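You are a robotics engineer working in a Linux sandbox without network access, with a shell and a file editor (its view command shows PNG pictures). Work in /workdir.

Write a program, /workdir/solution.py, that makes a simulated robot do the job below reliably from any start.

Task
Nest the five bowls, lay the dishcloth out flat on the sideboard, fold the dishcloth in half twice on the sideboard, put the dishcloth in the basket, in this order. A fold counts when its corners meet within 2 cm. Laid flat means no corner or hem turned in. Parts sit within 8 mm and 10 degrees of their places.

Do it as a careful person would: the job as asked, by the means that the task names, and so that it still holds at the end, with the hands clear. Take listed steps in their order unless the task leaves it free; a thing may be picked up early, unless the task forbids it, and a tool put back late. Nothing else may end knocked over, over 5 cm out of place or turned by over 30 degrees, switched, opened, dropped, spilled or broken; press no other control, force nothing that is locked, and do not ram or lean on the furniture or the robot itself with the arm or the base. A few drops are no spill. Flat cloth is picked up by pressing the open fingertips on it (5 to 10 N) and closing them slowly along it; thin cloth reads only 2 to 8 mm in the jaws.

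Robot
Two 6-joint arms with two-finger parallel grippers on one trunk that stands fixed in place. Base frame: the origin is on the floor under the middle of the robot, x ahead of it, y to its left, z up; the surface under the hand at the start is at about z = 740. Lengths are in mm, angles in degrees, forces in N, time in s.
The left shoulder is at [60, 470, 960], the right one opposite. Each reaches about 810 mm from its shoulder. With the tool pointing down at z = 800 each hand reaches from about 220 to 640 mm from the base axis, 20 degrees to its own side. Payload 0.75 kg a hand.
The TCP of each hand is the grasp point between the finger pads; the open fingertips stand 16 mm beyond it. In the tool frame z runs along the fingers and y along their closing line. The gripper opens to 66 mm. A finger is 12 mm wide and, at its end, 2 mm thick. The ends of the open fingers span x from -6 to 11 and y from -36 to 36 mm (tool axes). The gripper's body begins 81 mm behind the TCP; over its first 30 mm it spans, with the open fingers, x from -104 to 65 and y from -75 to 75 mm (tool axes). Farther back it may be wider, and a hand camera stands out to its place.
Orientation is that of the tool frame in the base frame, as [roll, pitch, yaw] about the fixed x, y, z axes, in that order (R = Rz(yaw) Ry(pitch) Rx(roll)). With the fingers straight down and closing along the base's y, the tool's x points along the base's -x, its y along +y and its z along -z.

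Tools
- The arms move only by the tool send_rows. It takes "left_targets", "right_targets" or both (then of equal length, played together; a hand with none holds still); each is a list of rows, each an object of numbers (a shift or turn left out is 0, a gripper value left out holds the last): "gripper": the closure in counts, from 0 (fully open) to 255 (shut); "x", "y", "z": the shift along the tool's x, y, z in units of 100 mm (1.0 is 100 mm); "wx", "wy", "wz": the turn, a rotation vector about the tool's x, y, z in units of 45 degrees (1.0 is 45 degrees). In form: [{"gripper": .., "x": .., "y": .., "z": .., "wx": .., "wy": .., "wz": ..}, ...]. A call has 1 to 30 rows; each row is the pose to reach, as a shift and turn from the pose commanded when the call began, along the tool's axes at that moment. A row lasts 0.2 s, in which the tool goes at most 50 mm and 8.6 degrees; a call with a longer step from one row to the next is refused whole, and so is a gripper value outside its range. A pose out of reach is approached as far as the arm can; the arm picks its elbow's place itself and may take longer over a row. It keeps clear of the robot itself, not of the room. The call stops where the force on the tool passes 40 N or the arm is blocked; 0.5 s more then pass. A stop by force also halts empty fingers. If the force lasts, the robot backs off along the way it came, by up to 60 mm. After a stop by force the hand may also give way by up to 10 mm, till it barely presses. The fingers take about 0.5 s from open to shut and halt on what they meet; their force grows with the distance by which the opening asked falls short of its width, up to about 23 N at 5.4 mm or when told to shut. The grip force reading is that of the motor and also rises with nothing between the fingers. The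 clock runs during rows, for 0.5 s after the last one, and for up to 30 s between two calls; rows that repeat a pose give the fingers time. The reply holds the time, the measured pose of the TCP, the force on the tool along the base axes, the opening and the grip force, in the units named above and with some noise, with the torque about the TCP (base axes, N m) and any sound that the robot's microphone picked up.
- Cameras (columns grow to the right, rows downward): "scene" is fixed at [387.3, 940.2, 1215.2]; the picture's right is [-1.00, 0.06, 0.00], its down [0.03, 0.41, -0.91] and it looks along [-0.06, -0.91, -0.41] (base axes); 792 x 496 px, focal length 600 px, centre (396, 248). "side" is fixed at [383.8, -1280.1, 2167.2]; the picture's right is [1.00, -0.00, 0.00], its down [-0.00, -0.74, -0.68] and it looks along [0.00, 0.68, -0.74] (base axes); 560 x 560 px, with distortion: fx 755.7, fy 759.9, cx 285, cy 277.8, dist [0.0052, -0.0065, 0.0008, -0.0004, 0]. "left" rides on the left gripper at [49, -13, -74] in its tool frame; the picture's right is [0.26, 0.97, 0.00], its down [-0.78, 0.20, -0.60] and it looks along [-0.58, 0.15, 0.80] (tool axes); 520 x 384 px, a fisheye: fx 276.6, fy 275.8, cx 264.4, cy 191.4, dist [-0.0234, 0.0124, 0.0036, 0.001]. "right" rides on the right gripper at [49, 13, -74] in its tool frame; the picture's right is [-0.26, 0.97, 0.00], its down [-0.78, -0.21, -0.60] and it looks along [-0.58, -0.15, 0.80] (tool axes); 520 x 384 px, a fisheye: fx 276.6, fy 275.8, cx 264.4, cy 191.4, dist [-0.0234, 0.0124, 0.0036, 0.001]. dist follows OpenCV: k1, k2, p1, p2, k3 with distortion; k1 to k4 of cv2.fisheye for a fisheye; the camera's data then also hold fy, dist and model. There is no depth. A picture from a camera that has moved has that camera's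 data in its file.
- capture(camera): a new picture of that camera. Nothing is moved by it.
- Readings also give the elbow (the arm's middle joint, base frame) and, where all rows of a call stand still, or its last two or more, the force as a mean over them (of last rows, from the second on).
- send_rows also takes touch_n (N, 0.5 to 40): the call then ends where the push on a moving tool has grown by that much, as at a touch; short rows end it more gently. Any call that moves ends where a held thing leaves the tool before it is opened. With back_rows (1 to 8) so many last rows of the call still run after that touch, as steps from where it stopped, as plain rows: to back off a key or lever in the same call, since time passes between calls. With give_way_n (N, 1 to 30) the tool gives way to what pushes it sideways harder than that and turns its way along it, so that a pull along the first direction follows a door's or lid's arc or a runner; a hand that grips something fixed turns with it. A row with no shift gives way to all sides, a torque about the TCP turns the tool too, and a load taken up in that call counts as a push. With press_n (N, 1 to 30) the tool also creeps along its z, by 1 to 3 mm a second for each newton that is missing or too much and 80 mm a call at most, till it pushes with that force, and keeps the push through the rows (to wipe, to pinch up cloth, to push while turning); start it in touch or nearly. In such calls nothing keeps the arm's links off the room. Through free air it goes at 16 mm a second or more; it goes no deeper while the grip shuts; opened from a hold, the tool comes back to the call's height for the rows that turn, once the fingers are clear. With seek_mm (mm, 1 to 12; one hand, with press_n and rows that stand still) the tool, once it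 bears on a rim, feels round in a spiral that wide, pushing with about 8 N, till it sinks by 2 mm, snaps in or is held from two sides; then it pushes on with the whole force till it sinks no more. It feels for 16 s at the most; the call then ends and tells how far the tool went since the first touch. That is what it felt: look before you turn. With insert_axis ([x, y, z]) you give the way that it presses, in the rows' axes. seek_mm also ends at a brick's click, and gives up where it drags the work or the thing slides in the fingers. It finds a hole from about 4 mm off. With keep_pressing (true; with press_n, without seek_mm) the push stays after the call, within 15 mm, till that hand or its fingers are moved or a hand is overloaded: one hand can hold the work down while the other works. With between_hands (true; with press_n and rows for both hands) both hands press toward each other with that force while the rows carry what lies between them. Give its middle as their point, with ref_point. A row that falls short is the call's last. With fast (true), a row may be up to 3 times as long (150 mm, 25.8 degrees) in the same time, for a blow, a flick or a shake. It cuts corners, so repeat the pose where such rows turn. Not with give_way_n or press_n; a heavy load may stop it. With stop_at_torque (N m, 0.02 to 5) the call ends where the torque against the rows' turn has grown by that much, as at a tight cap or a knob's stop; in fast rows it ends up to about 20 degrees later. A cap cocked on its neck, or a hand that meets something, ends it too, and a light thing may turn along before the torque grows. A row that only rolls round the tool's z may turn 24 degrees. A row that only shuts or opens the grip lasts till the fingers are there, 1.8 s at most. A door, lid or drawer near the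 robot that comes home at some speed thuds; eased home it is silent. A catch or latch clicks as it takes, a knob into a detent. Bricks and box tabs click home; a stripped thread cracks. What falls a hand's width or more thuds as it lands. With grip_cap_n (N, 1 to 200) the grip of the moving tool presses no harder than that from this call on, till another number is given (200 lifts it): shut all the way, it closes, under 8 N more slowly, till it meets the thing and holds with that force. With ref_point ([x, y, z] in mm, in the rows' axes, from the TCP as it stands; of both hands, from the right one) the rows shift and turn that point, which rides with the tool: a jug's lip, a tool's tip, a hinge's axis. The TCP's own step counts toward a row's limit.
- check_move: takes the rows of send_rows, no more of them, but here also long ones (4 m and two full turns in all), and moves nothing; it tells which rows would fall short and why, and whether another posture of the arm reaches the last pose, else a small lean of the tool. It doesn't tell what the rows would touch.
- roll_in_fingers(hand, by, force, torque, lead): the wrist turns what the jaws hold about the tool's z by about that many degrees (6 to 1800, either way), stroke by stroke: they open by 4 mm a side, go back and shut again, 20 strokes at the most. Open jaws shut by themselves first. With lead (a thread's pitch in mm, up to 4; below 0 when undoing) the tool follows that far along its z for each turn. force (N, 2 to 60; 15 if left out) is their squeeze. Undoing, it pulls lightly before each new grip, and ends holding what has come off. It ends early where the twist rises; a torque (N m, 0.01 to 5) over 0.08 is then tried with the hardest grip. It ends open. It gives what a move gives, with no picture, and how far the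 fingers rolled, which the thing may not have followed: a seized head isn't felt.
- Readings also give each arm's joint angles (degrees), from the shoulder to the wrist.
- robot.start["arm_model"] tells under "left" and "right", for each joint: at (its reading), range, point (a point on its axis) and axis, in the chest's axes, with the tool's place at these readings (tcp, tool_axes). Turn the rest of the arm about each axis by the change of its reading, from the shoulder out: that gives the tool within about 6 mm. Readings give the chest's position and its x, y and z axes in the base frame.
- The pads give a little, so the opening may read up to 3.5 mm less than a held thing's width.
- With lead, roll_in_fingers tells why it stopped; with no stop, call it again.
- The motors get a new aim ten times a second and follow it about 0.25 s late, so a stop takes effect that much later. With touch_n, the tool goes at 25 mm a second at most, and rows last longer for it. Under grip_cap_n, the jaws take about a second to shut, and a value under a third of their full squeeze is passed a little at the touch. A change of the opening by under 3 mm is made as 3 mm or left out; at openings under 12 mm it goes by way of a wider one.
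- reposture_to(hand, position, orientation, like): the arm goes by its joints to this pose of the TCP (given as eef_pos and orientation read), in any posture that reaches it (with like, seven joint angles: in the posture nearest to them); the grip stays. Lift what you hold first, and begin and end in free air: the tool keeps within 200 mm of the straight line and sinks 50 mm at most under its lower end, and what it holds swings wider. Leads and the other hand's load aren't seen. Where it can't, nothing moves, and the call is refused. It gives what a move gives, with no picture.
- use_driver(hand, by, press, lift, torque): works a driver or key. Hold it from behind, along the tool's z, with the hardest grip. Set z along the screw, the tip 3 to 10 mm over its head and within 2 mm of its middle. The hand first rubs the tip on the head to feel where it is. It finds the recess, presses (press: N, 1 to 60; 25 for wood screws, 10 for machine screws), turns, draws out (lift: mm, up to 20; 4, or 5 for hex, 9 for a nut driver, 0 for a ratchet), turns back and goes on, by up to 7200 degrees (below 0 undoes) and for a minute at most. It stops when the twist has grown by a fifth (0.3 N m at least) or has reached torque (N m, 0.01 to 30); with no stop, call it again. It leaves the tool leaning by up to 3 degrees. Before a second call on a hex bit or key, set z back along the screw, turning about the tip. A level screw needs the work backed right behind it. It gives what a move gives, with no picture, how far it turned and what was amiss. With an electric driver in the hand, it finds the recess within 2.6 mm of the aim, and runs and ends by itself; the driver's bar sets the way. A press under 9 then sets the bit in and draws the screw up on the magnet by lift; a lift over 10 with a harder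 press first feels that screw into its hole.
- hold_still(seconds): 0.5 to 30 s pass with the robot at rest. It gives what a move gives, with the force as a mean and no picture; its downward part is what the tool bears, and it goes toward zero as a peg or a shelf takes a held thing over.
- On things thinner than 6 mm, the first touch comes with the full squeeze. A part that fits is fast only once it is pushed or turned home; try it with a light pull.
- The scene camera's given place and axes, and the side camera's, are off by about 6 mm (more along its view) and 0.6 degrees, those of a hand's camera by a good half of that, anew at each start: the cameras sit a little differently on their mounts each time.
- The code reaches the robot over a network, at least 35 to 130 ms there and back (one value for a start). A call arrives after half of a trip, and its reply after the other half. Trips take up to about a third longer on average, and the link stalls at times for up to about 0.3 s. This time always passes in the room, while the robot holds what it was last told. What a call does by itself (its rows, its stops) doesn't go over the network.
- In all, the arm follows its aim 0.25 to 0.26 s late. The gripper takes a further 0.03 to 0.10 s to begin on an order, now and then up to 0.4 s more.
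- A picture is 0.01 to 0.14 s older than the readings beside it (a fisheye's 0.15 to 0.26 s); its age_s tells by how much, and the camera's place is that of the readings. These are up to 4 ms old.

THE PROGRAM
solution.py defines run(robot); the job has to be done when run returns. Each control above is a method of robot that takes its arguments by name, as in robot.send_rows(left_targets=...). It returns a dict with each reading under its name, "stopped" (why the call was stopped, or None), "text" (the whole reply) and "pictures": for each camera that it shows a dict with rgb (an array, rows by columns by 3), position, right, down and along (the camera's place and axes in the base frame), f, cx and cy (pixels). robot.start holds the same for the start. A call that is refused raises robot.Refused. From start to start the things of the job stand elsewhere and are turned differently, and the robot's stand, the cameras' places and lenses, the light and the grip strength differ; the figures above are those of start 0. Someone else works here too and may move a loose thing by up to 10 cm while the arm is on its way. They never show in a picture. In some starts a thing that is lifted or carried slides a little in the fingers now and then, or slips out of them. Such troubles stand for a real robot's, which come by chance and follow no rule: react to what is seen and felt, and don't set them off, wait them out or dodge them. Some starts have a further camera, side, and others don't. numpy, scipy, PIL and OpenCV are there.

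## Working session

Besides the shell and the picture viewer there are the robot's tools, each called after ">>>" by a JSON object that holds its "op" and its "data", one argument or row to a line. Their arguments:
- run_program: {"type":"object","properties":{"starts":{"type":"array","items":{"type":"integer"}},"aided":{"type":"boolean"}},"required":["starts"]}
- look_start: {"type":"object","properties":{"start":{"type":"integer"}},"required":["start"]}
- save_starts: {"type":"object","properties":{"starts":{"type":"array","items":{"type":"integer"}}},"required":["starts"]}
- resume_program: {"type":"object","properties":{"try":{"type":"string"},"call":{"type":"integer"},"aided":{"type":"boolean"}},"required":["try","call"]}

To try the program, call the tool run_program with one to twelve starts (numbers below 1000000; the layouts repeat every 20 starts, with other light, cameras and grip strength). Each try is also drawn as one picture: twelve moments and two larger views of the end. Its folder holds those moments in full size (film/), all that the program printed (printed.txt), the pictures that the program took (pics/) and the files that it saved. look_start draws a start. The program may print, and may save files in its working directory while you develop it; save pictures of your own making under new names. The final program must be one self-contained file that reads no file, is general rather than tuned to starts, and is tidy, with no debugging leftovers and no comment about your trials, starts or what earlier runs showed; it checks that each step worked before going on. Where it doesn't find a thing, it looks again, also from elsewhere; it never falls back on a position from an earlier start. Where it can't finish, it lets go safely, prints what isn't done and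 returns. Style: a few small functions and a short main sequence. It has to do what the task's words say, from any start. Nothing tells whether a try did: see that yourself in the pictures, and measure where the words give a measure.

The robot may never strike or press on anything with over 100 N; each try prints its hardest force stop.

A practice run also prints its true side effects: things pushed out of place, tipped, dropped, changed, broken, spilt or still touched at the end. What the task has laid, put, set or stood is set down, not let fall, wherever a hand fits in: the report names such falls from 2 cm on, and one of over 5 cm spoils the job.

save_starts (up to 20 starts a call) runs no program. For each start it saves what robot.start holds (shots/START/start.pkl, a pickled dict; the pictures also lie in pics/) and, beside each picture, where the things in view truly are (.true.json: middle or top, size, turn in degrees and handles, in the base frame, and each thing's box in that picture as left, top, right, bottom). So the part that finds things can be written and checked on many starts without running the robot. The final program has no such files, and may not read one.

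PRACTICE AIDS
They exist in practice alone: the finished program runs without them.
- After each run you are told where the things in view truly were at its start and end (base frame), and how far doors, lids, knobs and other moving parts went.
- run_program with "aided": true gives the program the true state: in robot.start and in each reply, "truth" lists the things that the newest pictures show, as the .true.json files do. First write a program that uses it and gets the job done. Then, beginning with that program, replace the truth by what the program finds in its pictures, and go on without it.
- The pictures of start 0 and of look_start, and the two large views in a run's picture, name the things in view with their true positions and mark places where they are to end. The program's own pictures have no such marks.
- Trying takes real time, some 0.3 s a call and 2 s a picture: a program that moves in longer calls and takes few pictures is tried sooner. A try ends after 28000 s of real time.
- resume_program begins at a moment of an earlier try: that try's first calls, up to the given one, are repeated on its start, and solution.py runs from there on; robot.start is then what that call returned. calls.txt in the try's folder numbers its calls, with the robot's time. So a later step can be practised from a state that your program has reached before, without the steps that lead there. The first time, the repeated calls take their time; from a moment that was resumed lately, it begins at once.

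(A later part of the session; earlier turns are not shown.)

```bash
cd /workdir; ls; ls dev src; cat src/1_core.py
```

```text
__pycache__
dev
old
pics
runs
shots
solution.py
src
src_070
src_088
src_091
start0
v
dev:
a1.py
a10.py
a11.py
a12.py
a2.py
a3.py
a4.py
a5.py
a6.py
a7.py
a8.py
a9.py
b1.py
b2.py
b3.py
bo.py
bo2.py
bo3.py
build.sh
bw.py
c1.py
c2.py
c3.py
c4.py
c5.py
c6.py
c7.py
c8.py
cal.pkl
chk.py
col.py
count
crop.py
e1.py
e2.py
e3.py
e4.py
e5.py
e6.py
e7.py
geo.py
hook.py
hook_old.py
k1.py
last.py
lib0.py
load.py
m1.py
m10.py
m11.py
m12.py
m13.py
m14.py
m15.py
m16.py
m17.py
m18.py
m19.py
m2.py
m20.py
m21.py
m22.py
m23.py
m24.py
m25.py
m26.py
m27.py
m28.py
m29.py
m3.py
m30.py
m31.py
m32.py
m33.py
m34.py
m35.py
m36.py
m4.py
m5.py
m6.py
m7.py
m8.py
m9.py
mont.py
n1.py
n10.py
n11.py
n12.py
n13.py
n14.py
n15.py
n16.py
n17.py
n18.py
n19.py
n2.py
n20.py
n21.py
n3.py
n4.py
n5.py
n6.py
n7.py
n8.py
n9.py
pin.py
pl.py
sc.py
show.sh
st.py
sum.sh
t1.py
t10.py
t11.py
t12.py
t13.py
t14.py
t15.py
t16.py
t17.py
t2.py
t3.py
t4.py
t5.py
t6.py
t7.py
t8.py
t9.py
tail.py
tlog.py
tr.sh
views.py
xp.py
xq.py
xr.py
xs.py
xt.py
xu.py
xv.py

src:
1_core.py
2_ways.py
3_view.py
4_bowls.py
5_cloth_view.py
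6_cloth.py
7_main.py
"""Nest five bowls, spread a dishcloth, fold it in half twice and lay it in the basket.

Lengths are in mm and angles in degrees, in the robot's base frame. The arms' readings are
off by several degrees, so they are first calibrated against what the hand cameras see.
"""
import cv2
import numpy as np
from scipy.spatial.transform import Rotation

TOP = 740.0                                   # height of the sideboard's top
UP = np.array([0.0, 0.0, 1.0])
OPEN = 66.0                                   # widest opening of the fingers
TIP = np.array([3.5, 0.0, 16.0])              # middle of the fingertips, tool frame
HAND = np.array([(x, side * y, z) for side in (-1, 1) for x, y, z in [   # the hand's outermost points
    (-106, 24, -92), (-106, 24, -140), (-37, 75, -65), (37, 75, -65), (-37, 75, -105), (37, 75, -105),
    (67, 28, -70), (-32, 55, -45), (32, 55, -45), (-40, 40, -210), (40, 40, -210)]], float)


class Unfinished(Exception):
    """A step of the job could not be done."""


class Mishap(Unfinished):
    """A try at a step went wrong; it may be made again."""


# ---------------------------------------------------------------- geometry

def unit(v):
    return v / np.maximum(np.linalg.norm(v, axis=-1, keepdims=True), 1e-9)


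def turn(vector):
    return Rotation.from_rotvec(vector, degrees=True).as_matrix()


def turn_vector(matrix):
    return Rotation.from_matrix(matrix).as_rotvec(degrees=True)


def level(heading):
    return np.array([np.cos(np.radians(heading)), np.sin(np.radians(heading)), 0.0])


def bearing(vector):
    return np.degrees(np.arctan2(vector[1], vector[0]))


def apart(a, b):
    """Distance between two points, seen from above."""
    return np.linalg.norm(a[:2] - b[:2])


def at(xy, height=0.0):
    """The point so high over the sideboard."""
    return np.array([xy[0], xy[1], TOP + height])


def pointing(yaw=0.0, lean=0.0, heading=0.0):
    """Tool axes: fingers down, turned by yaw, their tips then swung by lean toward heading."""
    return turn(lean * level(heading - 90)) @ turn(yaw * UP) @ np.diag([-1.0, 1.0, -1.0])


def fit(misses, expected, spread, scales, start=None):
    """Parameters that make the misses (pixels) small, outliers aside, and stay near the expected.

    One Gauss-Newton step is made for each scale, the size of miss that still counts in full."""
    x = np.array(expected if start is None else start, float)
    stiffness = (3.0 / np.asarray(spread, float)) ** 2
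    for scale in scales:
        here = misses(x)
        slopes = np.array([misses(x + step) - here for step in np.eye(len(x)) * 0.02]) / 0.02
        weighted = slopes / (1 + (here / scale) ** 2)
        x -= np.linalg.solve(weighted @ slopes.T + np.diag(stiffness),
                             weighted @ here + stiffness * (x - expected))
    return x


# ---------------------------------------------------------------- arms

class Arm:
    """One arm. Poses are (fingertip point, tool axes), corrected by the calibration."""
    JOINTS = [0, 1, 3, 4, 5, 6]
    FRICTION = np.array([0.12, 0.95, 0.35, 0.12, 0.17, 0.12])     # each joint's dead band
    GIVE = np.array([0.33, 0.36, 0.2, 0.5, 0.15, 0.8])            # its yield, degrees per N m
    asked = OPEN                                                  # the opening last asked for

    def __init__(self, name, start):
        model = start["arm_model"][name]
        chest, axes = np.array(start["chest position"]), np.array(start["chest axes"])
        self.name, self.side = name, 1 if name == "left" else -1
        self.zero, self.range = (np.array(model[key])[self.JOINTS] for key in ("at", "range"))
        self.points = chest + np.array(model["point"])[self.JOINTS] @ axes
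        self.axes = unit(np.array(model["axis"])[self.JOINTS] @ axes)
        self.tool = (chest + model["tcp"] @ axes,
                     Rotation.from_matrix((model["tool_axes"] @ axes).T).as_matrix())
        self.offset = np.zeros(6)             # true joint angles less their readings
        self.read(start)
        self.rebase()
        tcp, axes, _ = self.chain(self.joints)
        picture = start["pictures"][name]
        lens = np.array([picture[key] for key in ("right", "down", "along")]).T
        self.mount = ((picture["position"] - tcp) @ axes,
                      Rotation.from_matrix(axes.T @ lens).as_matrix())

    def chain(self, joints):
        """TCP, tool axes and Jacobian at these joint angles."""
        spin, shift, points, axes = np.eye(3), np.zeros(3), [], []
        turns = turn(self.axes * (joints - self.zero)[:, None])
        for step, point, axis in zip(turns, self.points, self.axes):
            points.append(spin @ point + shift)
            axes.append(spin @ axis)
            shift, spin = shift + spin @ (point - step @ point), spin @ step
        tcp, axes = spin @ self.tool[0] + shift, np.array(axes)
        jacobian = np.vstack([np.radians(np.cross(axes, tcp - points)).T, 3 * axes.T])
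        return tcp, spin @ self.tool[1], jacobian

    def solve(self, tcp, axes, joints):
        """Joint angles near the given ones for a pose of the TCP, or None."""
        for _ in range(30):
            here, now, jacobian = self.chain(joints)
            miss = np.r_[tcp - here, 3 * turn_vector(axes @ now.T)]
            if np.linalg.norm(miss) < 0.03:
                return joints
            step = np.linalg.solve(jacobian.T @ jacobian + 0.01 * np.eye(6), jacobian.T @ miss)
            joints = joints + step / max(1.0, abs(step).max() / 25)
        return None

    def joints_for(self, pose, near):
        """Readings at which the fingertips truly have this pose, or None."""
        joints = self.solve(pose[0] - pose[1] @ TIP, pose[1], near + self.offset)
        return None if joints is None else joints - self.offset

    def pose_at(self, joints):
        tcp, axes, _ = self.chain(joints + self.offset)
        return tcp + axes @ TIP, axes

    def posture(self, pose):
        """Readings for a pose with the elbow up and the wrist not wound round, or None."""
        swing = -self.side * bearing(pose[0] - self.points[0])
        yaw = bearing(np.cross(pose[1][:, 1], UP))
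        joints = self.joints_for(pose, np.array([swing, 30, 80, 0, 65, swing + self.side * yaw]))
        return None if joints is None else (joints + 180) % 360 - 180

    def ease(self, pose):
        """Degrees to spare in a pose before a joint limit, a stretched elbow or a straight wrist."""
        joints = self.posture(pose)
        if joints is None:
            return -90.0
        limits = np.r_[joints - self.range[:, 0], self.range[:, 1] - joints].min()
        return min(limits - 3, joints[2] - 28, joints[4] - 12)

    def read(self, reply):
        axes = Rotation.from_euler("xyz", reply[self.name + "_orientation"], degrees=True)
        joints = np.array(reply[self.name + "_joint angles"])[self.JOINTS]
        exact = self.solve(np.array(reply[self.name + "_eef_pos"]), axes.as_matrix(), joints)
        self.joints = joints if exact is None else exact
        self.width, self.squeeze = reply[self.name + "_width"], reply[self.name + "_gripper_force"]
        self.force = np.array(reply[self.name + "_force"])
        shoulder = self.chain(self.joints)[2][:, 1]
        torque = np.degrees(shoulder[:3]) @ self.force + 1000 * shoulder[3:] / 3 @ reply[self.name + "_moment"]
        self.load = torque / np.degrees(shoulder[2])      # upward force, as the shoulder feels it

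    def rebase(self):
        """Take the present readings as the command, as the robot does after a stop."""
        self.aim = self.command = self.joints
        self.lead = np.zeros(6)               # slack taken up in the way each joint last moved
        self.sag = np.zeros(6)                # what the command needs beyond the aim

    @property
    def pose(self):
        return self.pose_at(self.joints)

    @property
    def holding(self):
        return self.asked == 0 and 0.8 < self.width < 16 and self.squeeze > 8

    @property
    def goal(self):
        return self.pose_at(self.aim)

    def commands_along(self, poses, press):
        """Joint commands that lead through the poses, bearing down with a force, slack taken up."""
        aim, lead, commands = self.aim, self.lead, []
        for pose in poses:
            joints = self.joints_for(pose, aim)
            if joints is None:
                raise Unfinished(f"the {self.name} hand cannot reach {pose[0].round()}")
            aim, lead = joints, np.clip(lead + 5 * (joints - aim), -self.FRICTION, self.FRICTION)
            torque = -press * np.degrees(self.chain(aim)[2][2]) / 1000 if press else 0.0
            commands.append(aim + lead + self.sag + self.GIVE * torque)
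        return commands, aim, lead

    def row(self, base, command):
        """The row that takes the arm from one joint command to another."""
        (tcp0, axes0, _), (tcp, axes, _) = self.chain(base), self.chain(command)
        return np.r_[(tcp - tcp0) @ axes0 / 100, turn_vector(axes0.T @ axes) / 45]


def between(start, end, share):
    return (start[0] + share * (end[0] - start[0]),
            turn(share * turn_vector(end[1] @ start[1].T)) @ start[1])


def shifted(pose, shift):
    return pose[0] + shift, pose[1]


class Body:
    """Both arms, the link to the robot and what is known of the sideboard."""

    def __init__(self, robot):
        self.robot = robot
        self.left, self.right = Arm("left", robot.start), Arm("right", robot.start)
        self.arms = (self.left, self.right)
        self.front = self.wall = None         # x of the top's front and back edges
        self.bowls = bowl_set()

    def send(self, commands, grip=None, **options):
        """Play joint commands {arm: [...]}, with openings per row; False if the robot stopped."""
        trail = {arm: [arm.command] for arm in commands}
        widths = []
        for index in range(len(next(iter(commands.values())))):
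            steps = [arm.row(trail[arm][-1], commands[arm][index]) for arm in commands]
            parts = int(max(max(np.linalg.norm(s[:3]) / 0.46, np.linalg.norm(s[3:]) / 0.18)
                            for s in steps)) + 1
            for arm in commands:
                trail[arm] += list(np.linspace(trail[arm][-1], commands[arm][index], parts + 1)[1:])
            widths += [None if grip is None else grip[index]] * parts
        for first in range(0, len(widths), 30):
            targets = {}
            for arm in commands:
                rows = []
                for command, width in zip(trail[arm][first + 1:first + 31], widths[first:]):
                    row = arm.row(trail[arm][first], command).tolist()
                    rows.append(dict(zip(("x", "y", "z", "wx", "wy", "wz"), row)))
                    if width is not None:
                        rows[-1]["gripper"], arm.asked = float(255 * (1 - width / OPEN)), width
                targets[arm.name + "_targets"] = rows
                arm.command = command
            reply = self.robot.send_rows(**targets, **options)
            for arm in self.arms:
                arm.read(reply)
            if reply["stopped"] or "out of reach" in reply["text"]:
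                for arm in commands:
                    arm.rebase()
                return False
        return True

    def move(self, routes, speed=180.0, width=None, rest=1, press=0.0, **options):
        """Take arms through their poses {arm: [...]} in step; False if the robot stopped."""
        trails = {arm: [arm.goal] for arm in routes}
        for index in range(len(next(iter(routes.values())))):
            legs = [(trails[arm][-1], routes[arm][index]) for arm in routes]
            rows = int(max(max(np.linalg.norm(b[0] - a[0]) / (0.2 * speed),
                               np.linalg.norm(turn_vector(b[1] @ a[1].T)) / 7) for a, b in legs)) + 1
            for arm, (start, end) in zip(routes, legs):
                trails[arm] += [between(start, end, k / rows) for k in range(1, rows + 1)]
        plans = {arm: arm.commands_along(trail[1:] + trail[-1:] * rest, press)
                 for arm, trail in trails.items()}
        commands = {arm: plan[0] for arm, plan in plans.items()}
        for arm, plan in plans.items():
            arm.aim, arm.lead = plan[1:]
        count = len(next(iter(commands.values())))
        return self.send(commands, None if width is None else [width] * count, **options)

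    def go(self, routes, tolerance=None, **how):
        """Move through free air and, with a tolerance, correct until the readings are within it."""
        if not self.move(routes, **how):
            raise Mishap("an arm was stopped on its way")
        for _ in range(5 if tolerance else 0):
            off = [arm for arm in routes if np.linalg.norm(arm.pose[0] - arm.goal[0]) > tolerance]
            if not off:
                break
            for arm in off:
                miss = arm.aim - arm.joints
                arm.lead = np.where(abs(miss) > 0.1, np.sign(miss) * arm.FRICTION, arm.lead)
                arm.sag = np.clip(arm.sag + miss * (abs(miss) > 0.1), -2, 2)
            self.send({arm: [arm.aim + arm.lead + arm.sag] * 2 for arm in off})

    def fingers(self, arms, width, rows=1):
        """Bring the fingers to an opening, over so many rows."""
        widths = np.linspace(max(arm.width for arm in arms), width, rows + 1)[1:]
        return self.send({arm: [arm.command] * rows for arm in arms}, list(widths))

    def shut(self, arms):
        """Shut the fingers, and repeat the order to those that do not squeeze yet."""
        for _ in range(4):
            self.fingers(arms, 0)
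            arms = [arm for arm in arms if arm.squeeze < 14]
            if not arms:
                break

    def room(self, pose):
        """How far the hand stays from the wall and from the robot's stand."""
        depth = pose[0][0] + (HAND - TIP) @ pose[1][0]
        return min(self.wall - depth.max(), depth.min() - self.front + 50)

    def park_pose(self, arm):
        return at((340, 400 * arm.side), 210), pointing()

    def begin(self, arm):
        """Go to the rest pose by an absolute move, so that the command is known from here on."""
        tip, axes = self.park_pose(arm)
        angles = Rotation.from_matrix(axes).as_euler("xyz", degrees=True)
        reply = self.robot.reposture_to(hand=arm.name, position=(tip - axes @ TIP).tolist(),
                                        orientation=angles.tolist())
        arm.read(reply)
        arm.rebase()
        arm.aim = arm.command = arm.joints_for((tip, axes), arm.joints)

    def look(self, arm):
        picture = self.robot.capture(camera=arm.name)["pictures"][arm.name]
        return View(picture, arm)
```

```bash
cd /workdir; cat src/6_cloth.py; cat src/7_main.py; cat dev/hook.py; cat dev/n21.py; cat dev/build.sh
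```

```text
# ---------------------------------------------------------------- laying the cloth flat

FLAT = at((420, 5))                           # middle of the cloth when it lies spread
OUTWARD = (135, -135, -45, 45)                # to its corners: near left, near right, far right, far left


def touching(point, yaw, lean, heading):
    """Pose in which the lower edge of the leaning fingertips is at the point's height."""
    return point + UP * 5.5 * np.sin(np.radians(abs(lean))), pointing(yaw, lean, heading)


def draw(body, corners):
    """Press a fingertip on each of the corners {index: place} and slide it to where it belongs."""
    starts, ends = {}, {}
    for index, corner in corners.items():
        arm, out = body.left if OUTWARD[index] > 0 else body.right, level(OUTWARD[index])
        goal = FLAT + np.sign(out) * (BREADTH / 2, LENGTH / 2, 0) + 3 * out
        start, end = (at(point - 24 * out, 2) for point in (corner, goal))
        farthest = max(start, end, key=lambda point: apart(point, arm.points[0]))
        away = bearing(farthest - arm.points[0])
        lean = next((lean for lean in (0, 10, 20, 30) if arm.ease(touching(farthest, away, lean, away)) > 14), 35)
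        starts[arm], ends[arm] = touching(start, away, lean, away), touching(end, away, lean, away)
        travel(body, arm, shifted(starts[arm], 45 * UP), clearance=55, width=12, rest=0)
    body.go(raised(starts, 14), speed=80, tolerance=1.5)
    body.go(raised(starts, 2), speed=40, rest=0)
    body.go(raised(starts, 0), press=6)
    body.go(raised(ends, 0), press=6, speed=40, rest=2)
    body.go(raised(ends, 70), speed=70, rest=0)


def raised(poses, height):
    """Routes that take the hands to so high over their poses."""
    return {arm: [shifted(pose, height * UP)] for arm, pose in poses.items()}


def lies_flat(corners, plans):
    """Whether the cloth is as long, broad and large as it can be, and where it was drawn to."""
    sides = [apart(corners[i], corners[(i + 1) % 4]) for i in range(4)]
    area = np.any([plan.cloth for plan in plans], axis=0).sum() / (LENGTH * BREADTH)
    diagonals = [apart(corners[i], corners[i + 2]) for i in range(2)]
    trace("flat?", np.round(sides), np.round(diagonals), round(area, 3), truly(body=None))
    return (min(np.array(sides) - 2 * (LENGTH, BREADTH)) > -11 and area > 0.91
            and min(diagonals) > np.hypot(LENGTH, BREADTH) - 12 and apart(np.mean(corners, axis=0), FLAT) < 20)


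def lay_flat(body):
    """Draw the corners out, singly and then against each other, till the cloth lies flat; its corners."""
    plan = find_cloth(body)
    corners = [plan.corner(heading) for heading in OUTWARD]
    for count, indices in enumerate([(2,), (3,), (0,)] + [(3, 1), (2, 0)] * 5):
        if count >= 6:
            corners, plans = map(list, zip(*[see_corner(body, *each) for each in zip(OUTWARD, corners)]))
            if lies_flat(corners, plans + [find_cloth(body)]):
                return corners
        else:
            for index in indices:
                corners[index], _ = see_corner(body, OUTWARD[index], corners[index])
        draw(body, {index: corners[index] for index in indices})
        trace("drawn", indices, truly(body))
        for index in indices:
            corners[index] = FLAT + np.sign(level(OUTWARD[index])) * (BREADTH / 2, LENGTH / 2, 0)
    raise Unfinished("the dishcloth would not lie flat")


# ---------------------------------------------------------------- pinching it up

def roll_of(axes):
    """By how many degrees the fingers' closing line is off level."""
    return np.degrees(np.arcsin(axes[2, 1]))


def press_level(body, poses, force, free):
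    """Bear down with a force beyond the free loads, rolling each hand till both its fingertips bear."""
    goals, push = dict(poses), dict.fromkeys(poses, 0.6 * force)
    for _ in range(6):
        commands = {}
        for arm, goal in goals.items():
            commands[arm], arm.aim, arm.lead = arm.commands_along([goal] * 2, push[arm])
        body.send(commands)
        rolls = {arm: roll_of(arm.pose[1]) for arm in poses}
        lacks = {arm: force - (arm.load - free[arm]) for arm in poses}
        if max(map(abs, rolls.values())) < 0.3 and max(lacks.values()) < 1:
            break
        for arm, (tip, axes) in goals.items():
            if abs(rolls[arm]) >= 0.3:
                goals[arm] = tip, turn(-rolls[arm] * unit(np.cross(axes[:, 1], UP))) @ axes
            push[arm] += 0.7 * max(lacks[arm], 0)
    trace("press", [((arm.pose[0] - poses[arm][0]).round(1).tolist(), round(arm.load - free[arm], 1), round(rolls[arm], 2)) for arm in poses])


def check_hold(arms):
    if not all(arm.holding for arm in arms):
        raise Mishap("the fingers did not catch the dishcloth")


def pinch(body, poses, force):
    """Press the open fingertips on flat cloth and close them along it."""
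    arms = list(poses)
    body.go(raised(poses, 14), speed=80, tolerance=1.2)
    body.go(raised(poses, 4), speed=30)
    free = {arm: arm.load for arm in arms}
    for _ in range(3):
        press_level(body, poses, force, free)
        width = max(arm.width for arm in arms)
        if width < 18 or body.fingers(arms, 13, rows=round((width - 13) / 9)):
            break
    body.shut(arms)
    trace("closed", [(arm.width, round(arm.load - free[arm], 1)) for arm in arms], truly(body))
    check_hold(arms)


def scoop(body, arm, pose, opening=44, back=0):
    """Close on a crease from its side, the lower fingertip staying down on the sideboard."""
    def opened(width, height=0):
        return shifted(pose, (height + abs(pose[1][2, 1]) * width / 2) * UP)

    travel(body, arm, shifted(opened(opening, 40), back), clearance=70, width=opening, rest=0)
    body.go({arm: [shifted(opened(opening, 12), back)]}, speed=60, tolerance=1.2)
    if np.any(back):
        body.go({arm: [shifted(opened(opening), back)]}, speed=30, tolerance=1.5)
    body.go({arm: [opened(opening)]}, speed=30, tolerance=1.5)
    widths = np.linspace(opening, 0, 7)[1:]
    commands, arm.aim, arm.lead = arm.commands_along([opened(width) for width in widths], 0)
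    body.send({arm: commands}, list(widths))
    body.shut([arm])
    trace("scooped", arm.width, (arm.pose[0] - pose[0]).round(1), truly(body))
    check_hold([arm])


def release(body, arms):
    """Open the fingers a little and draw them back along themselves."""
    body.fingers(arms, 18)
    body.go({arm: [shifted(arm.goal, -55 * arm.goal[1][:, 2])] for arm in arms}, speed=60, rest=0)


# ---------------------------------------------------------------- the first fold

SKEW = 7                                      # of the pinch, so that the halves hang without a lateral offset
STRIP = at((352, -50))                        # where the hands lay down the first crease


def hem_grip(body, arm, near, far):
    """Hover over the middle of the hem between two corners; the pose for pinching it there."""
    along = bearing(far - near)
    inward = along - 90 * arm.side
    middle = (near + far) / 2 + 19 * level(inward)
    travel(body, arm, shifted(touching(middle, inward - SKEW, 8, inward - SKEW), 45 * UP), 60, width=41, rest=2)
    view = body.look(arm)
    hem, border = Plan(view, body).edge(middle, inward + 180), nearest_border(view, middle, along)
    trace("hem", arm.name, round(apart(hem, middle), 1), None if border is None else (border - middle).round(1), truly(body))
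    if abs(apart(hem, middle) - 19) > 14:
        raise Mishap("the dishcloth is no longer where it was laid")
    spot = (middle if border is None else border) + (19 - apart(hem, middle)) * level(inward)
    return touching(at(spot, 2), inward - SKEW, 8, inward - SKEW)


def fold_once(body, corners):
    """Lift the cloth by the middles of its short hems, so that it hangs in half, and lay it down."""
    poses = {body.right: hem_grip(body, body.right, corners[1], corners[2]),
             body.left: hem_grip(body, body.left, corners[0], corners[3])}
    pinch(body, poses, 9)
    left, right = (poses[arm][0] for arm in body.arms)

    def station(middle, height, roll):
        return {arm: (at(middle + [0, arm.side * (apart(left, right) / 2 + 1.5), 0], height),
                      turn([0, -roll, 0]) @ pointing(-90 * arm.side, 8, -90 * arm.side)) for arm in body.arms}

    carry(body, [station((left + right) / 2, 150, 0), station(STRIP + [150, 0, 0], 145, 10)], tolerance=2.5)
    body.robot.hold_still(seconds=1)
    trace("hang", truly(body))
    way = [station(STRIP + [ahead, 0, 0], height, roll) for ahead, height, roll in (
        (145, 130, 12), (115, 110, 15), (62, 68, 25), (36, 44, 30), (18, 24, 32), (0, 10, 32))]
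    if V['high']:
        carry(body, way[:4], speed=60)
        release(body, [body.right])
        carry(body, [{body.left: poses[body.left]} for poses in way[4:]], speed=50)
        release(body, [body.left])
    else:
        carry(body, way, speed=60)
        release(body, body.arms)


# ---------------------------------------------------------------- the second fold

ASIDE = at((400, 330), 170), pointing()       # where the left hand waits
INSET = np.array([15.0, 19.0, 0.0])           # from the left fingertips to the corner that they hold


def crease_hold(point, lean=25, roll=25):
    """Right hand on the first crease: its tips swung along it by lean, and toward the hems by roll."""
    return point, turn([lean, 0, 0]) @ turn([0, -roll, 0]) @ pointing(90)


def corner_hold(point, dip=38, slope=0):
    """Left hand at the strip's end, closing from above and below on a hem that slopes up to the crease."""
    return point, turn([0, slope, 0]) @ pointing(180, 90 - dip, -90)


def take_crease(body):
    """Take the strip by the left end of its crease; that spot, and the corner across from it."""
    left, right = body.arms
    middle = check_fold(find_cloth(body), (BREADTH / 2, LENGTH))[0]
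    plan = Plan(overlook(body, left, middle + [-35, LENGTH / 2 - 10, 0], 200), body)
    end, corner = plan.edge(middle + [-20, LENGTH / 2 - 50, 0], 90), plan.corner(45)
    spot = at(Plan(plan.view, body, 14).edge(end - [0, 18, 0], 180) + [12, 0, 0], 5)
    trace("crease", end.round(1), spot.round(1), truly(body), corner.round())
    travel(body, left, ASIDE, rest=0)
    scoop(body, right, crease_hold(spot))
    checkpoint(body, "crease", spot, corner)
    return spot, corner


def take_corner(body, spot, corner):
    """Raise the crease's end, pass a finger under the end hem and take it at the corner; the span."""
    left, right = body.arms
    lifts = [{right: crease_hold(at(spot + [x, y, 0], height), lean, roll)} for x, y, height, lean, roll in (
        (6, -4, 35, 27, 15), (14, -8, 55, 30, 5), (24, -14, 75, 32, V['roll']), (38, -20, 95, 34, V['roll']), (48, -25, 108, 36, V['roll']))]

    def under(back, depth, height, width=60):
        point, axes = corner_hold(at(corner - [back, depth, 0], height), 44, 30)
        return point + axes[:, 1] * np.sign(axes[2, 1]) * width / 2, axes

    carry(body, lifts, speed=60, tolerance=1.5)
    trace("raised", truly(body))
    travel(body, left, under(34, -22, 25), clearance=75, width=60, rest=0)
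    body.go({left: [under(34, -10, 10)]}, speed=40, tolerance=1.5)
    body.go({left: [under(34, 20, 8)]}, speed=40, tolerance=1.5)
    trace("under", (left.pose[0] - left.goal[0]).round(1), truly(body))
    carry(body, lifts[3:1:-1], speed=50)
    body.go({left: [under(28, 20, 8)]}, speed=30, tolerance=1.5)
    trace("traced", truly(body))
    body.look(left)
    widths = np.linspace(60, 0, 9)[1:]
    grip = under(16, 26, 28, 0)
    commands, left.aim, left.lead = left.commands_along([between(left.goal, grip, 1 - width / 60) for width in widths], 0)
    body.send({left: commands}, list(widths))
    body.shut([left])
    axes = left.pose[1]
    trace("in", left.width, (left.pose[0] - grip[0]).round(1), ((true_corners()[[0, 3]] - left.pose[0]) @ -axes[:, [0, 2]]).round(1).tolist(), truly(body))
    body.look(left)
    check_hold([left])
    top, span = right.goal[0], np.linalg.norm(left.pose[0] - right.pose[0]) + 2
    way = unit(left.pose[0] - right.pose[0])

    def station(share):
        point = top + share * (at((350, 112), 125) - top)
        return {right: crease_hold(point, 32 + 18 * share, V['roll'] + share * (V['hang'] - V['roll'])),
                left: corner_hold(point + span * unit(way + share * (unit([span, -3, -8]) - way)), 44 - 6 * share, 30 * (1 - share))}

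    carry(body, [station(share) for share in (1 / 3, 2 / 3, 1)], speed=60)
    trace("spread", round(span), truly(body))
    return span


def base_corner(body):
    """Corner and heading of the half that lies on the sideboard, as the left hand sees them under it."""
    plan = Plan(body.look(body.left), body)
    corner = plan.corner(45)
    near = plan.points[np.linalg.norm(plan.points - corner[:2], axis=1) < 65]
    return corner, (cv2.minAreaRect(near.astype(np.float32))[2] + 45) % 90 - 45


def lay_over(body, span):
    """Hang the strip, lay its lower half down and bring the held end back over it; the quarter's middle."""
    left, right = body.arms

    def station(y, height, lean, dip=38, roll=V['hang'], x=350 + span, heading=0):
        spin, point = turn(heading * UP), at((x, y), height)
        return {right: (point + spin @ [-span, 3, 8], spin @ crease_hold(point, lean, roll)[1]),
                left: (point, spin @ corner_hold(point, dip)[1])}

    carry(body, [station(118, 210, 70, 42), station(135, 290, 85, 45), station(195, 336, 95, 48)], speed=80, tolerance=2)
    trace("hang", right.pose[0].round(), left.pose[0].round(), truly(body))
    checkpoint(body, "hang", span)
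    carry(body, [station(*each) for each in ((125, 316, 95, 48), (55, 296, 95, 48), (15, 270, 92, 46),
                                             (-25, 235, 90, 44), (-60, 195, 85, 42), (-80, 143, 80))])
    trace("turn", left.pose[0].round(), truly(body))
    carry(body, [station(152 * np.sin(np.radians(angle)) - 74, 135 * np.cos(np.radians(angle)) + 12, lean, roll=min(roll, V['hang']) if lean > 30 else 6)
                 for angle, lean, roll in ((15, 68, 0), (35, 52, -3), (55, 38, 0), (67, 32, 6))], speed=60, tolerance=1.5)
    base, heading = base_corner(body)
    trace("hover", base.round(), round(heading), (true_corners()[[1, 2]] - base)[:, :2].round().tolist(), truly(body))
    x, y, _ = base - turn(heading * UP) @ INSET
    carry(body, [station(y - 2, 35, 26, 38, 12, x, heading)], speed=50, tolerance=1.5)
    carry(body, [station(y, 14, 25, 38, 15, x, heading)], speed=40, tolerance=1.5)
    trace("low", left.pose[0].round(), truly(body))
    release(body, [right])
    trace("rfree", truly(body))
    pin = at(base - (48, 55, 0), 7), pointing(0, 35, 80)
    travel(body, right, shifted(pin, [0, -15, 45]), clearance=60, width=OPEN, rest=2)
    body.look(right)
    body.go({right: [shifted(pin, 14 * UP)]}, speed=60, width=3, rest=2, tolerance=2)
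    body.go({right: [pin]}, speed=30, press=3, rest=2)
    trace("pinned", (right.pose[0] - pin[0]).round(), truly(body))
    body.go({left: [shifted(left.goal, 3 * UP)]}, width=10, rest=3)
    body.go({left: [shifted(left.goal, [0, back, up]) for back, up in ((22, 2), (40, 20), (50, 70))]}, speed=40)
    trace("out", truly(body))
    body.go({right: [shifted(pin, 60 * UP)]}, speed=50)
    travel(body, left, ASIDE, rest=0)
    return at(base - [BREADTH / 4, LENGTH / 4, 0])


# ---------------------------------------------------------------- putting it in the basket

def put_in_basket(body, point):
    """Take the quarter near a point by its crease and draw it over the basket's rim."""
    arm = body.right
    basket, turned = find_basket(body)
    plan = Plan(overlook(body, arm, point + [10, 25, 0], 280), body, 5)
    middle, heading = check_fold(plan, (BREADTH / 2, LENGTH / 2))
    crease = Plan(plan.view, body, 14).edge(middle, heading - 90)
    spot, entry = at(crease + V['deep'] * level(heading + 90), V['low']), basket + 150 * level(turned + 90)

    def hold(point, height, heading, lean):
        return at(point, height), pointing(heading, lean, heading + 90)

    scoop(body, arm, hold(spot, V['low'], heading, V['lean']), V['open'], V['back'] * level(heading - 90))
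    way = [hold(crease, 25, heading, 35), hold((spot + entry) / 2 + [12, 0, 0], 50, turned, 35)]
    way += [hold(basket + ahead * level(turned - 90) + [aside, 0, 0], height, turned, lean)
            for ahead, aside, height, lean in ((-150, 8, 78, 30), (-70, 5, 78, 30), (0, 0, 68, 22),
                                               (48, 0, 38, 8), (77, 0, 14, 0))]
    carry(body, [{arm: pose} for pose in way[:-1]], speed=50, tolerance=3)
    trace("rim", truly(body))
    carry(body, [{arm: way[-1]}], speed=50)
    release(body, [arm])
    middle = check_fold(Plan(overlook(body, arm, basket - [20, 10, 0], 280), body, 12), (BREADTH / 2, LENGTH / 2))[0]
    if apart(middle, basket) > 35:
        raise Unfinished("the dishcloth is not wholly in the basket")
# ---------------------------------------------------------------- the job

def do_job(body):
    for arm in body.arms:
        body.begin(arm)
    calibrate(body)
    trace([arm.offset.round(1).tolist() for arm in body.arms], round(body.front, 1), round(body.wall, 1))
    nest_bowls(body)
    make_room(body)
    checkpoint(body, "slid")
    corners = lay_flat(body)
    checkpoint(body, "flat", corners)
    fold_once(body, corners)
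    checkpoint(body, "fold1")
    quarter = lay_over(body, take_corner(body, *take_crease(body)))
    checkpoint(body, "fold2", quarter)
    put_in_basket(body, quarter)


def run(robot):
    body = Body(robot)
    try:
        do_job(body)
    except (Unfinished, robot.Refused) as why:
        trace("UNFINISHED", why)
        print(f"Not done: {why}.")
    let_go(body, body.arms)

# ---- development hook
import pickle, os, sys, traceback, time, re
_LOG=[]; _T=[0.0]; _B=[0]; _TR=open('trace.txt','w'); _TAP=[None]; _VIEWS=[]; _CMD=[]
np.set_printoptions(linewidth=200,suppress=True)
def trace(*a): a=(str(a[0]),)+a[1:]; print('%.0f #%d'%(_T[0],len(_LOG)+_B[0]),re.sub(r'np\.(?:float|int)\d+\(([^)]*)\)',r'\1',' '.join(map(str,a))),file=_TR,flush=True); a[0] in V.get('shots',()) and _TAP[0].capture(camera='scene')
class Tap:
    def __init__(s,robot): s.robot=robot; s.start=robot.start; s.Refused=robot.Refused; s.truth=robot.start.get('truth'); _TAP[0]=s; s.cloth=None
    def __getattr__(s,n):
        def f(**k):
            r=getattr(s.robot,n)(**k)
            _T[0]=r.get('t',_T[0]); s.truth=r.get('truth',s.truth)
            s.cloth=next((t for t in s.truth or [] if t['name']=='dishcloth'),s.cloth)
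            _LOG.append((n,{a:b for a,b in k.items() if 'targets' not in a},{a:b for a,b in r.items() if a!='pictures'}))
            if r.get('stopped') or n!='capture':
                extra=[l for l in r['text'].split('\n') if not l.startswith(('t:','left_','right_','chest')) and 'joints allow' not in l and not l.startswith('stops so far') and 'mean' not in l]
                if extra: trace('!!',n,' | '.join(extra)[:200])
            return r
        return f
def truly(body=None,point=None):
    t=_TAP[0].cloth
    if t is None: return ''
    T=np.array(t['own_corners'])
    if point is not None:
        i=np.linalg.norm(T[:,:2]-point[:2],axis=1).argmin(); return 'err%d %s'%(i,(point-T[i])[:2].round().astype(int).tolist())
    spread=max(np.linalg.norm(p-q) for p in T for q in T); I=lambda x:np.round(x).astype(int).tolist()
    if spread<90: s='SPREAD %.1f at %s %s'%(spread,I(T.mean(0)),I(T-T.mean(0)))
    elif max(np.linalg.norm(T[3]-T[0]),np.linalg.norm(T[2]-T[1]))<90: s='GAPS %s %s NL %s NR %s'%(I(T[3]-T[0]),I(T[2]-T[1]),I(T[0]),I(T[1]))
    else: s=str(I(T))
    return '| %s top %d open %.2f'%(s,t['top_z'],t['lies_open'])
_look=Body.look
def _look2(self,arm):
    v=_look(self,arm); _VIEWS.append((len(_LOG),arm.name,v.joints,v.width,v.eye,v.axes,v.tool)); return v
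Body.look=_look2
def scene(body): body.robot.capture(camera='scene')
def checkpoint(body,name,*things):
    st=dict(call=len(_LOG)+_B[0],arms=[dict(a.__dict__) for a in body.arms],front=body.front,wall=body.wall,bowls=[b.place for b in body.bowls],things=things)
    pickle.dump(st,open(name+'.pkl','wb')); trace('checkpoint',name,truly())
def restore(robot,path):
    st=pickle.load(open(path,'rb')); body=Body.__new__(Body); body.robot=robot
    body.arms=tuple(Arm.__new__(Arm) for _ in range(2)); body.left,body.right=body.arms
    for a,d in zip(body.arms,st['arms']): a.__dict__.update(d)
    body.front,body.wall=st['front'],st['wall']; _B[0]=st['call']; body.bowls=bowl_set()
    for b,p in zip(body.bowls,st['bowls']): b.place=p
    return body,st['things']
_send=Body.send
def _send2(self,commands,grip=None,**o):
    r=_send(self,commands,grip,**o)
    for a in commands: _CMD.append((len(_LOG)+_B[0],a.name,a.command,a.aim,a.joints,a.force,a.width))
    return r
Body.send=_send2
main=run
def run(robot):
    try:
        vary(robot); main(Tap(robot))
    except Exception:
        trace(traceback.format_exc()[-900:]); print(traceback.format_exc()[-300:])
    pickle.dump((_LOG,_VIEWS),open('log.pkl','wb')); pickle.dump(_CMD,open('cmd.pkl','wb'))
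def lot(robot,n): return int(robot.start['pictures']['scene']['rgb'].astype(int).sum())%n if 'scene' in robot.start.get('pictures',{}) else 0
V={}
def here(): return int(os.getcwd().split('start')[-1].split('_')[0].split('/')[0])
def resumed(robot,batch,name):
    trace(os.getcwd(),time.time()); return restore(robot,'/workdir/runs/%s_start%d/%s.pkl'%(batch,here(),name))
def true_corners(): return np.array(_TAP[0].cloth['own_corners']) if _TAP[0].cloth else np.zeros((4,3))
def vary(robot):
    k=here()
    V.update(high=k%2,hang=(5,28)[k//2%2],roll=-3,shots=('hang','in','crease'),deep=20,low=4,lean=45,open=40,back=30)
    trace('V',dict(high=V['high'],hang=V['hang']))
#!/bin/sh
cd /workdir; cat src/[1-8]_*.py dev/hook.py dev/$1 > solution.py; python3 -m py_compile solution.py; python3 -m pyflakes solution.py 2>/dev/null | grep -v "imported but\|redefinition"; date
```

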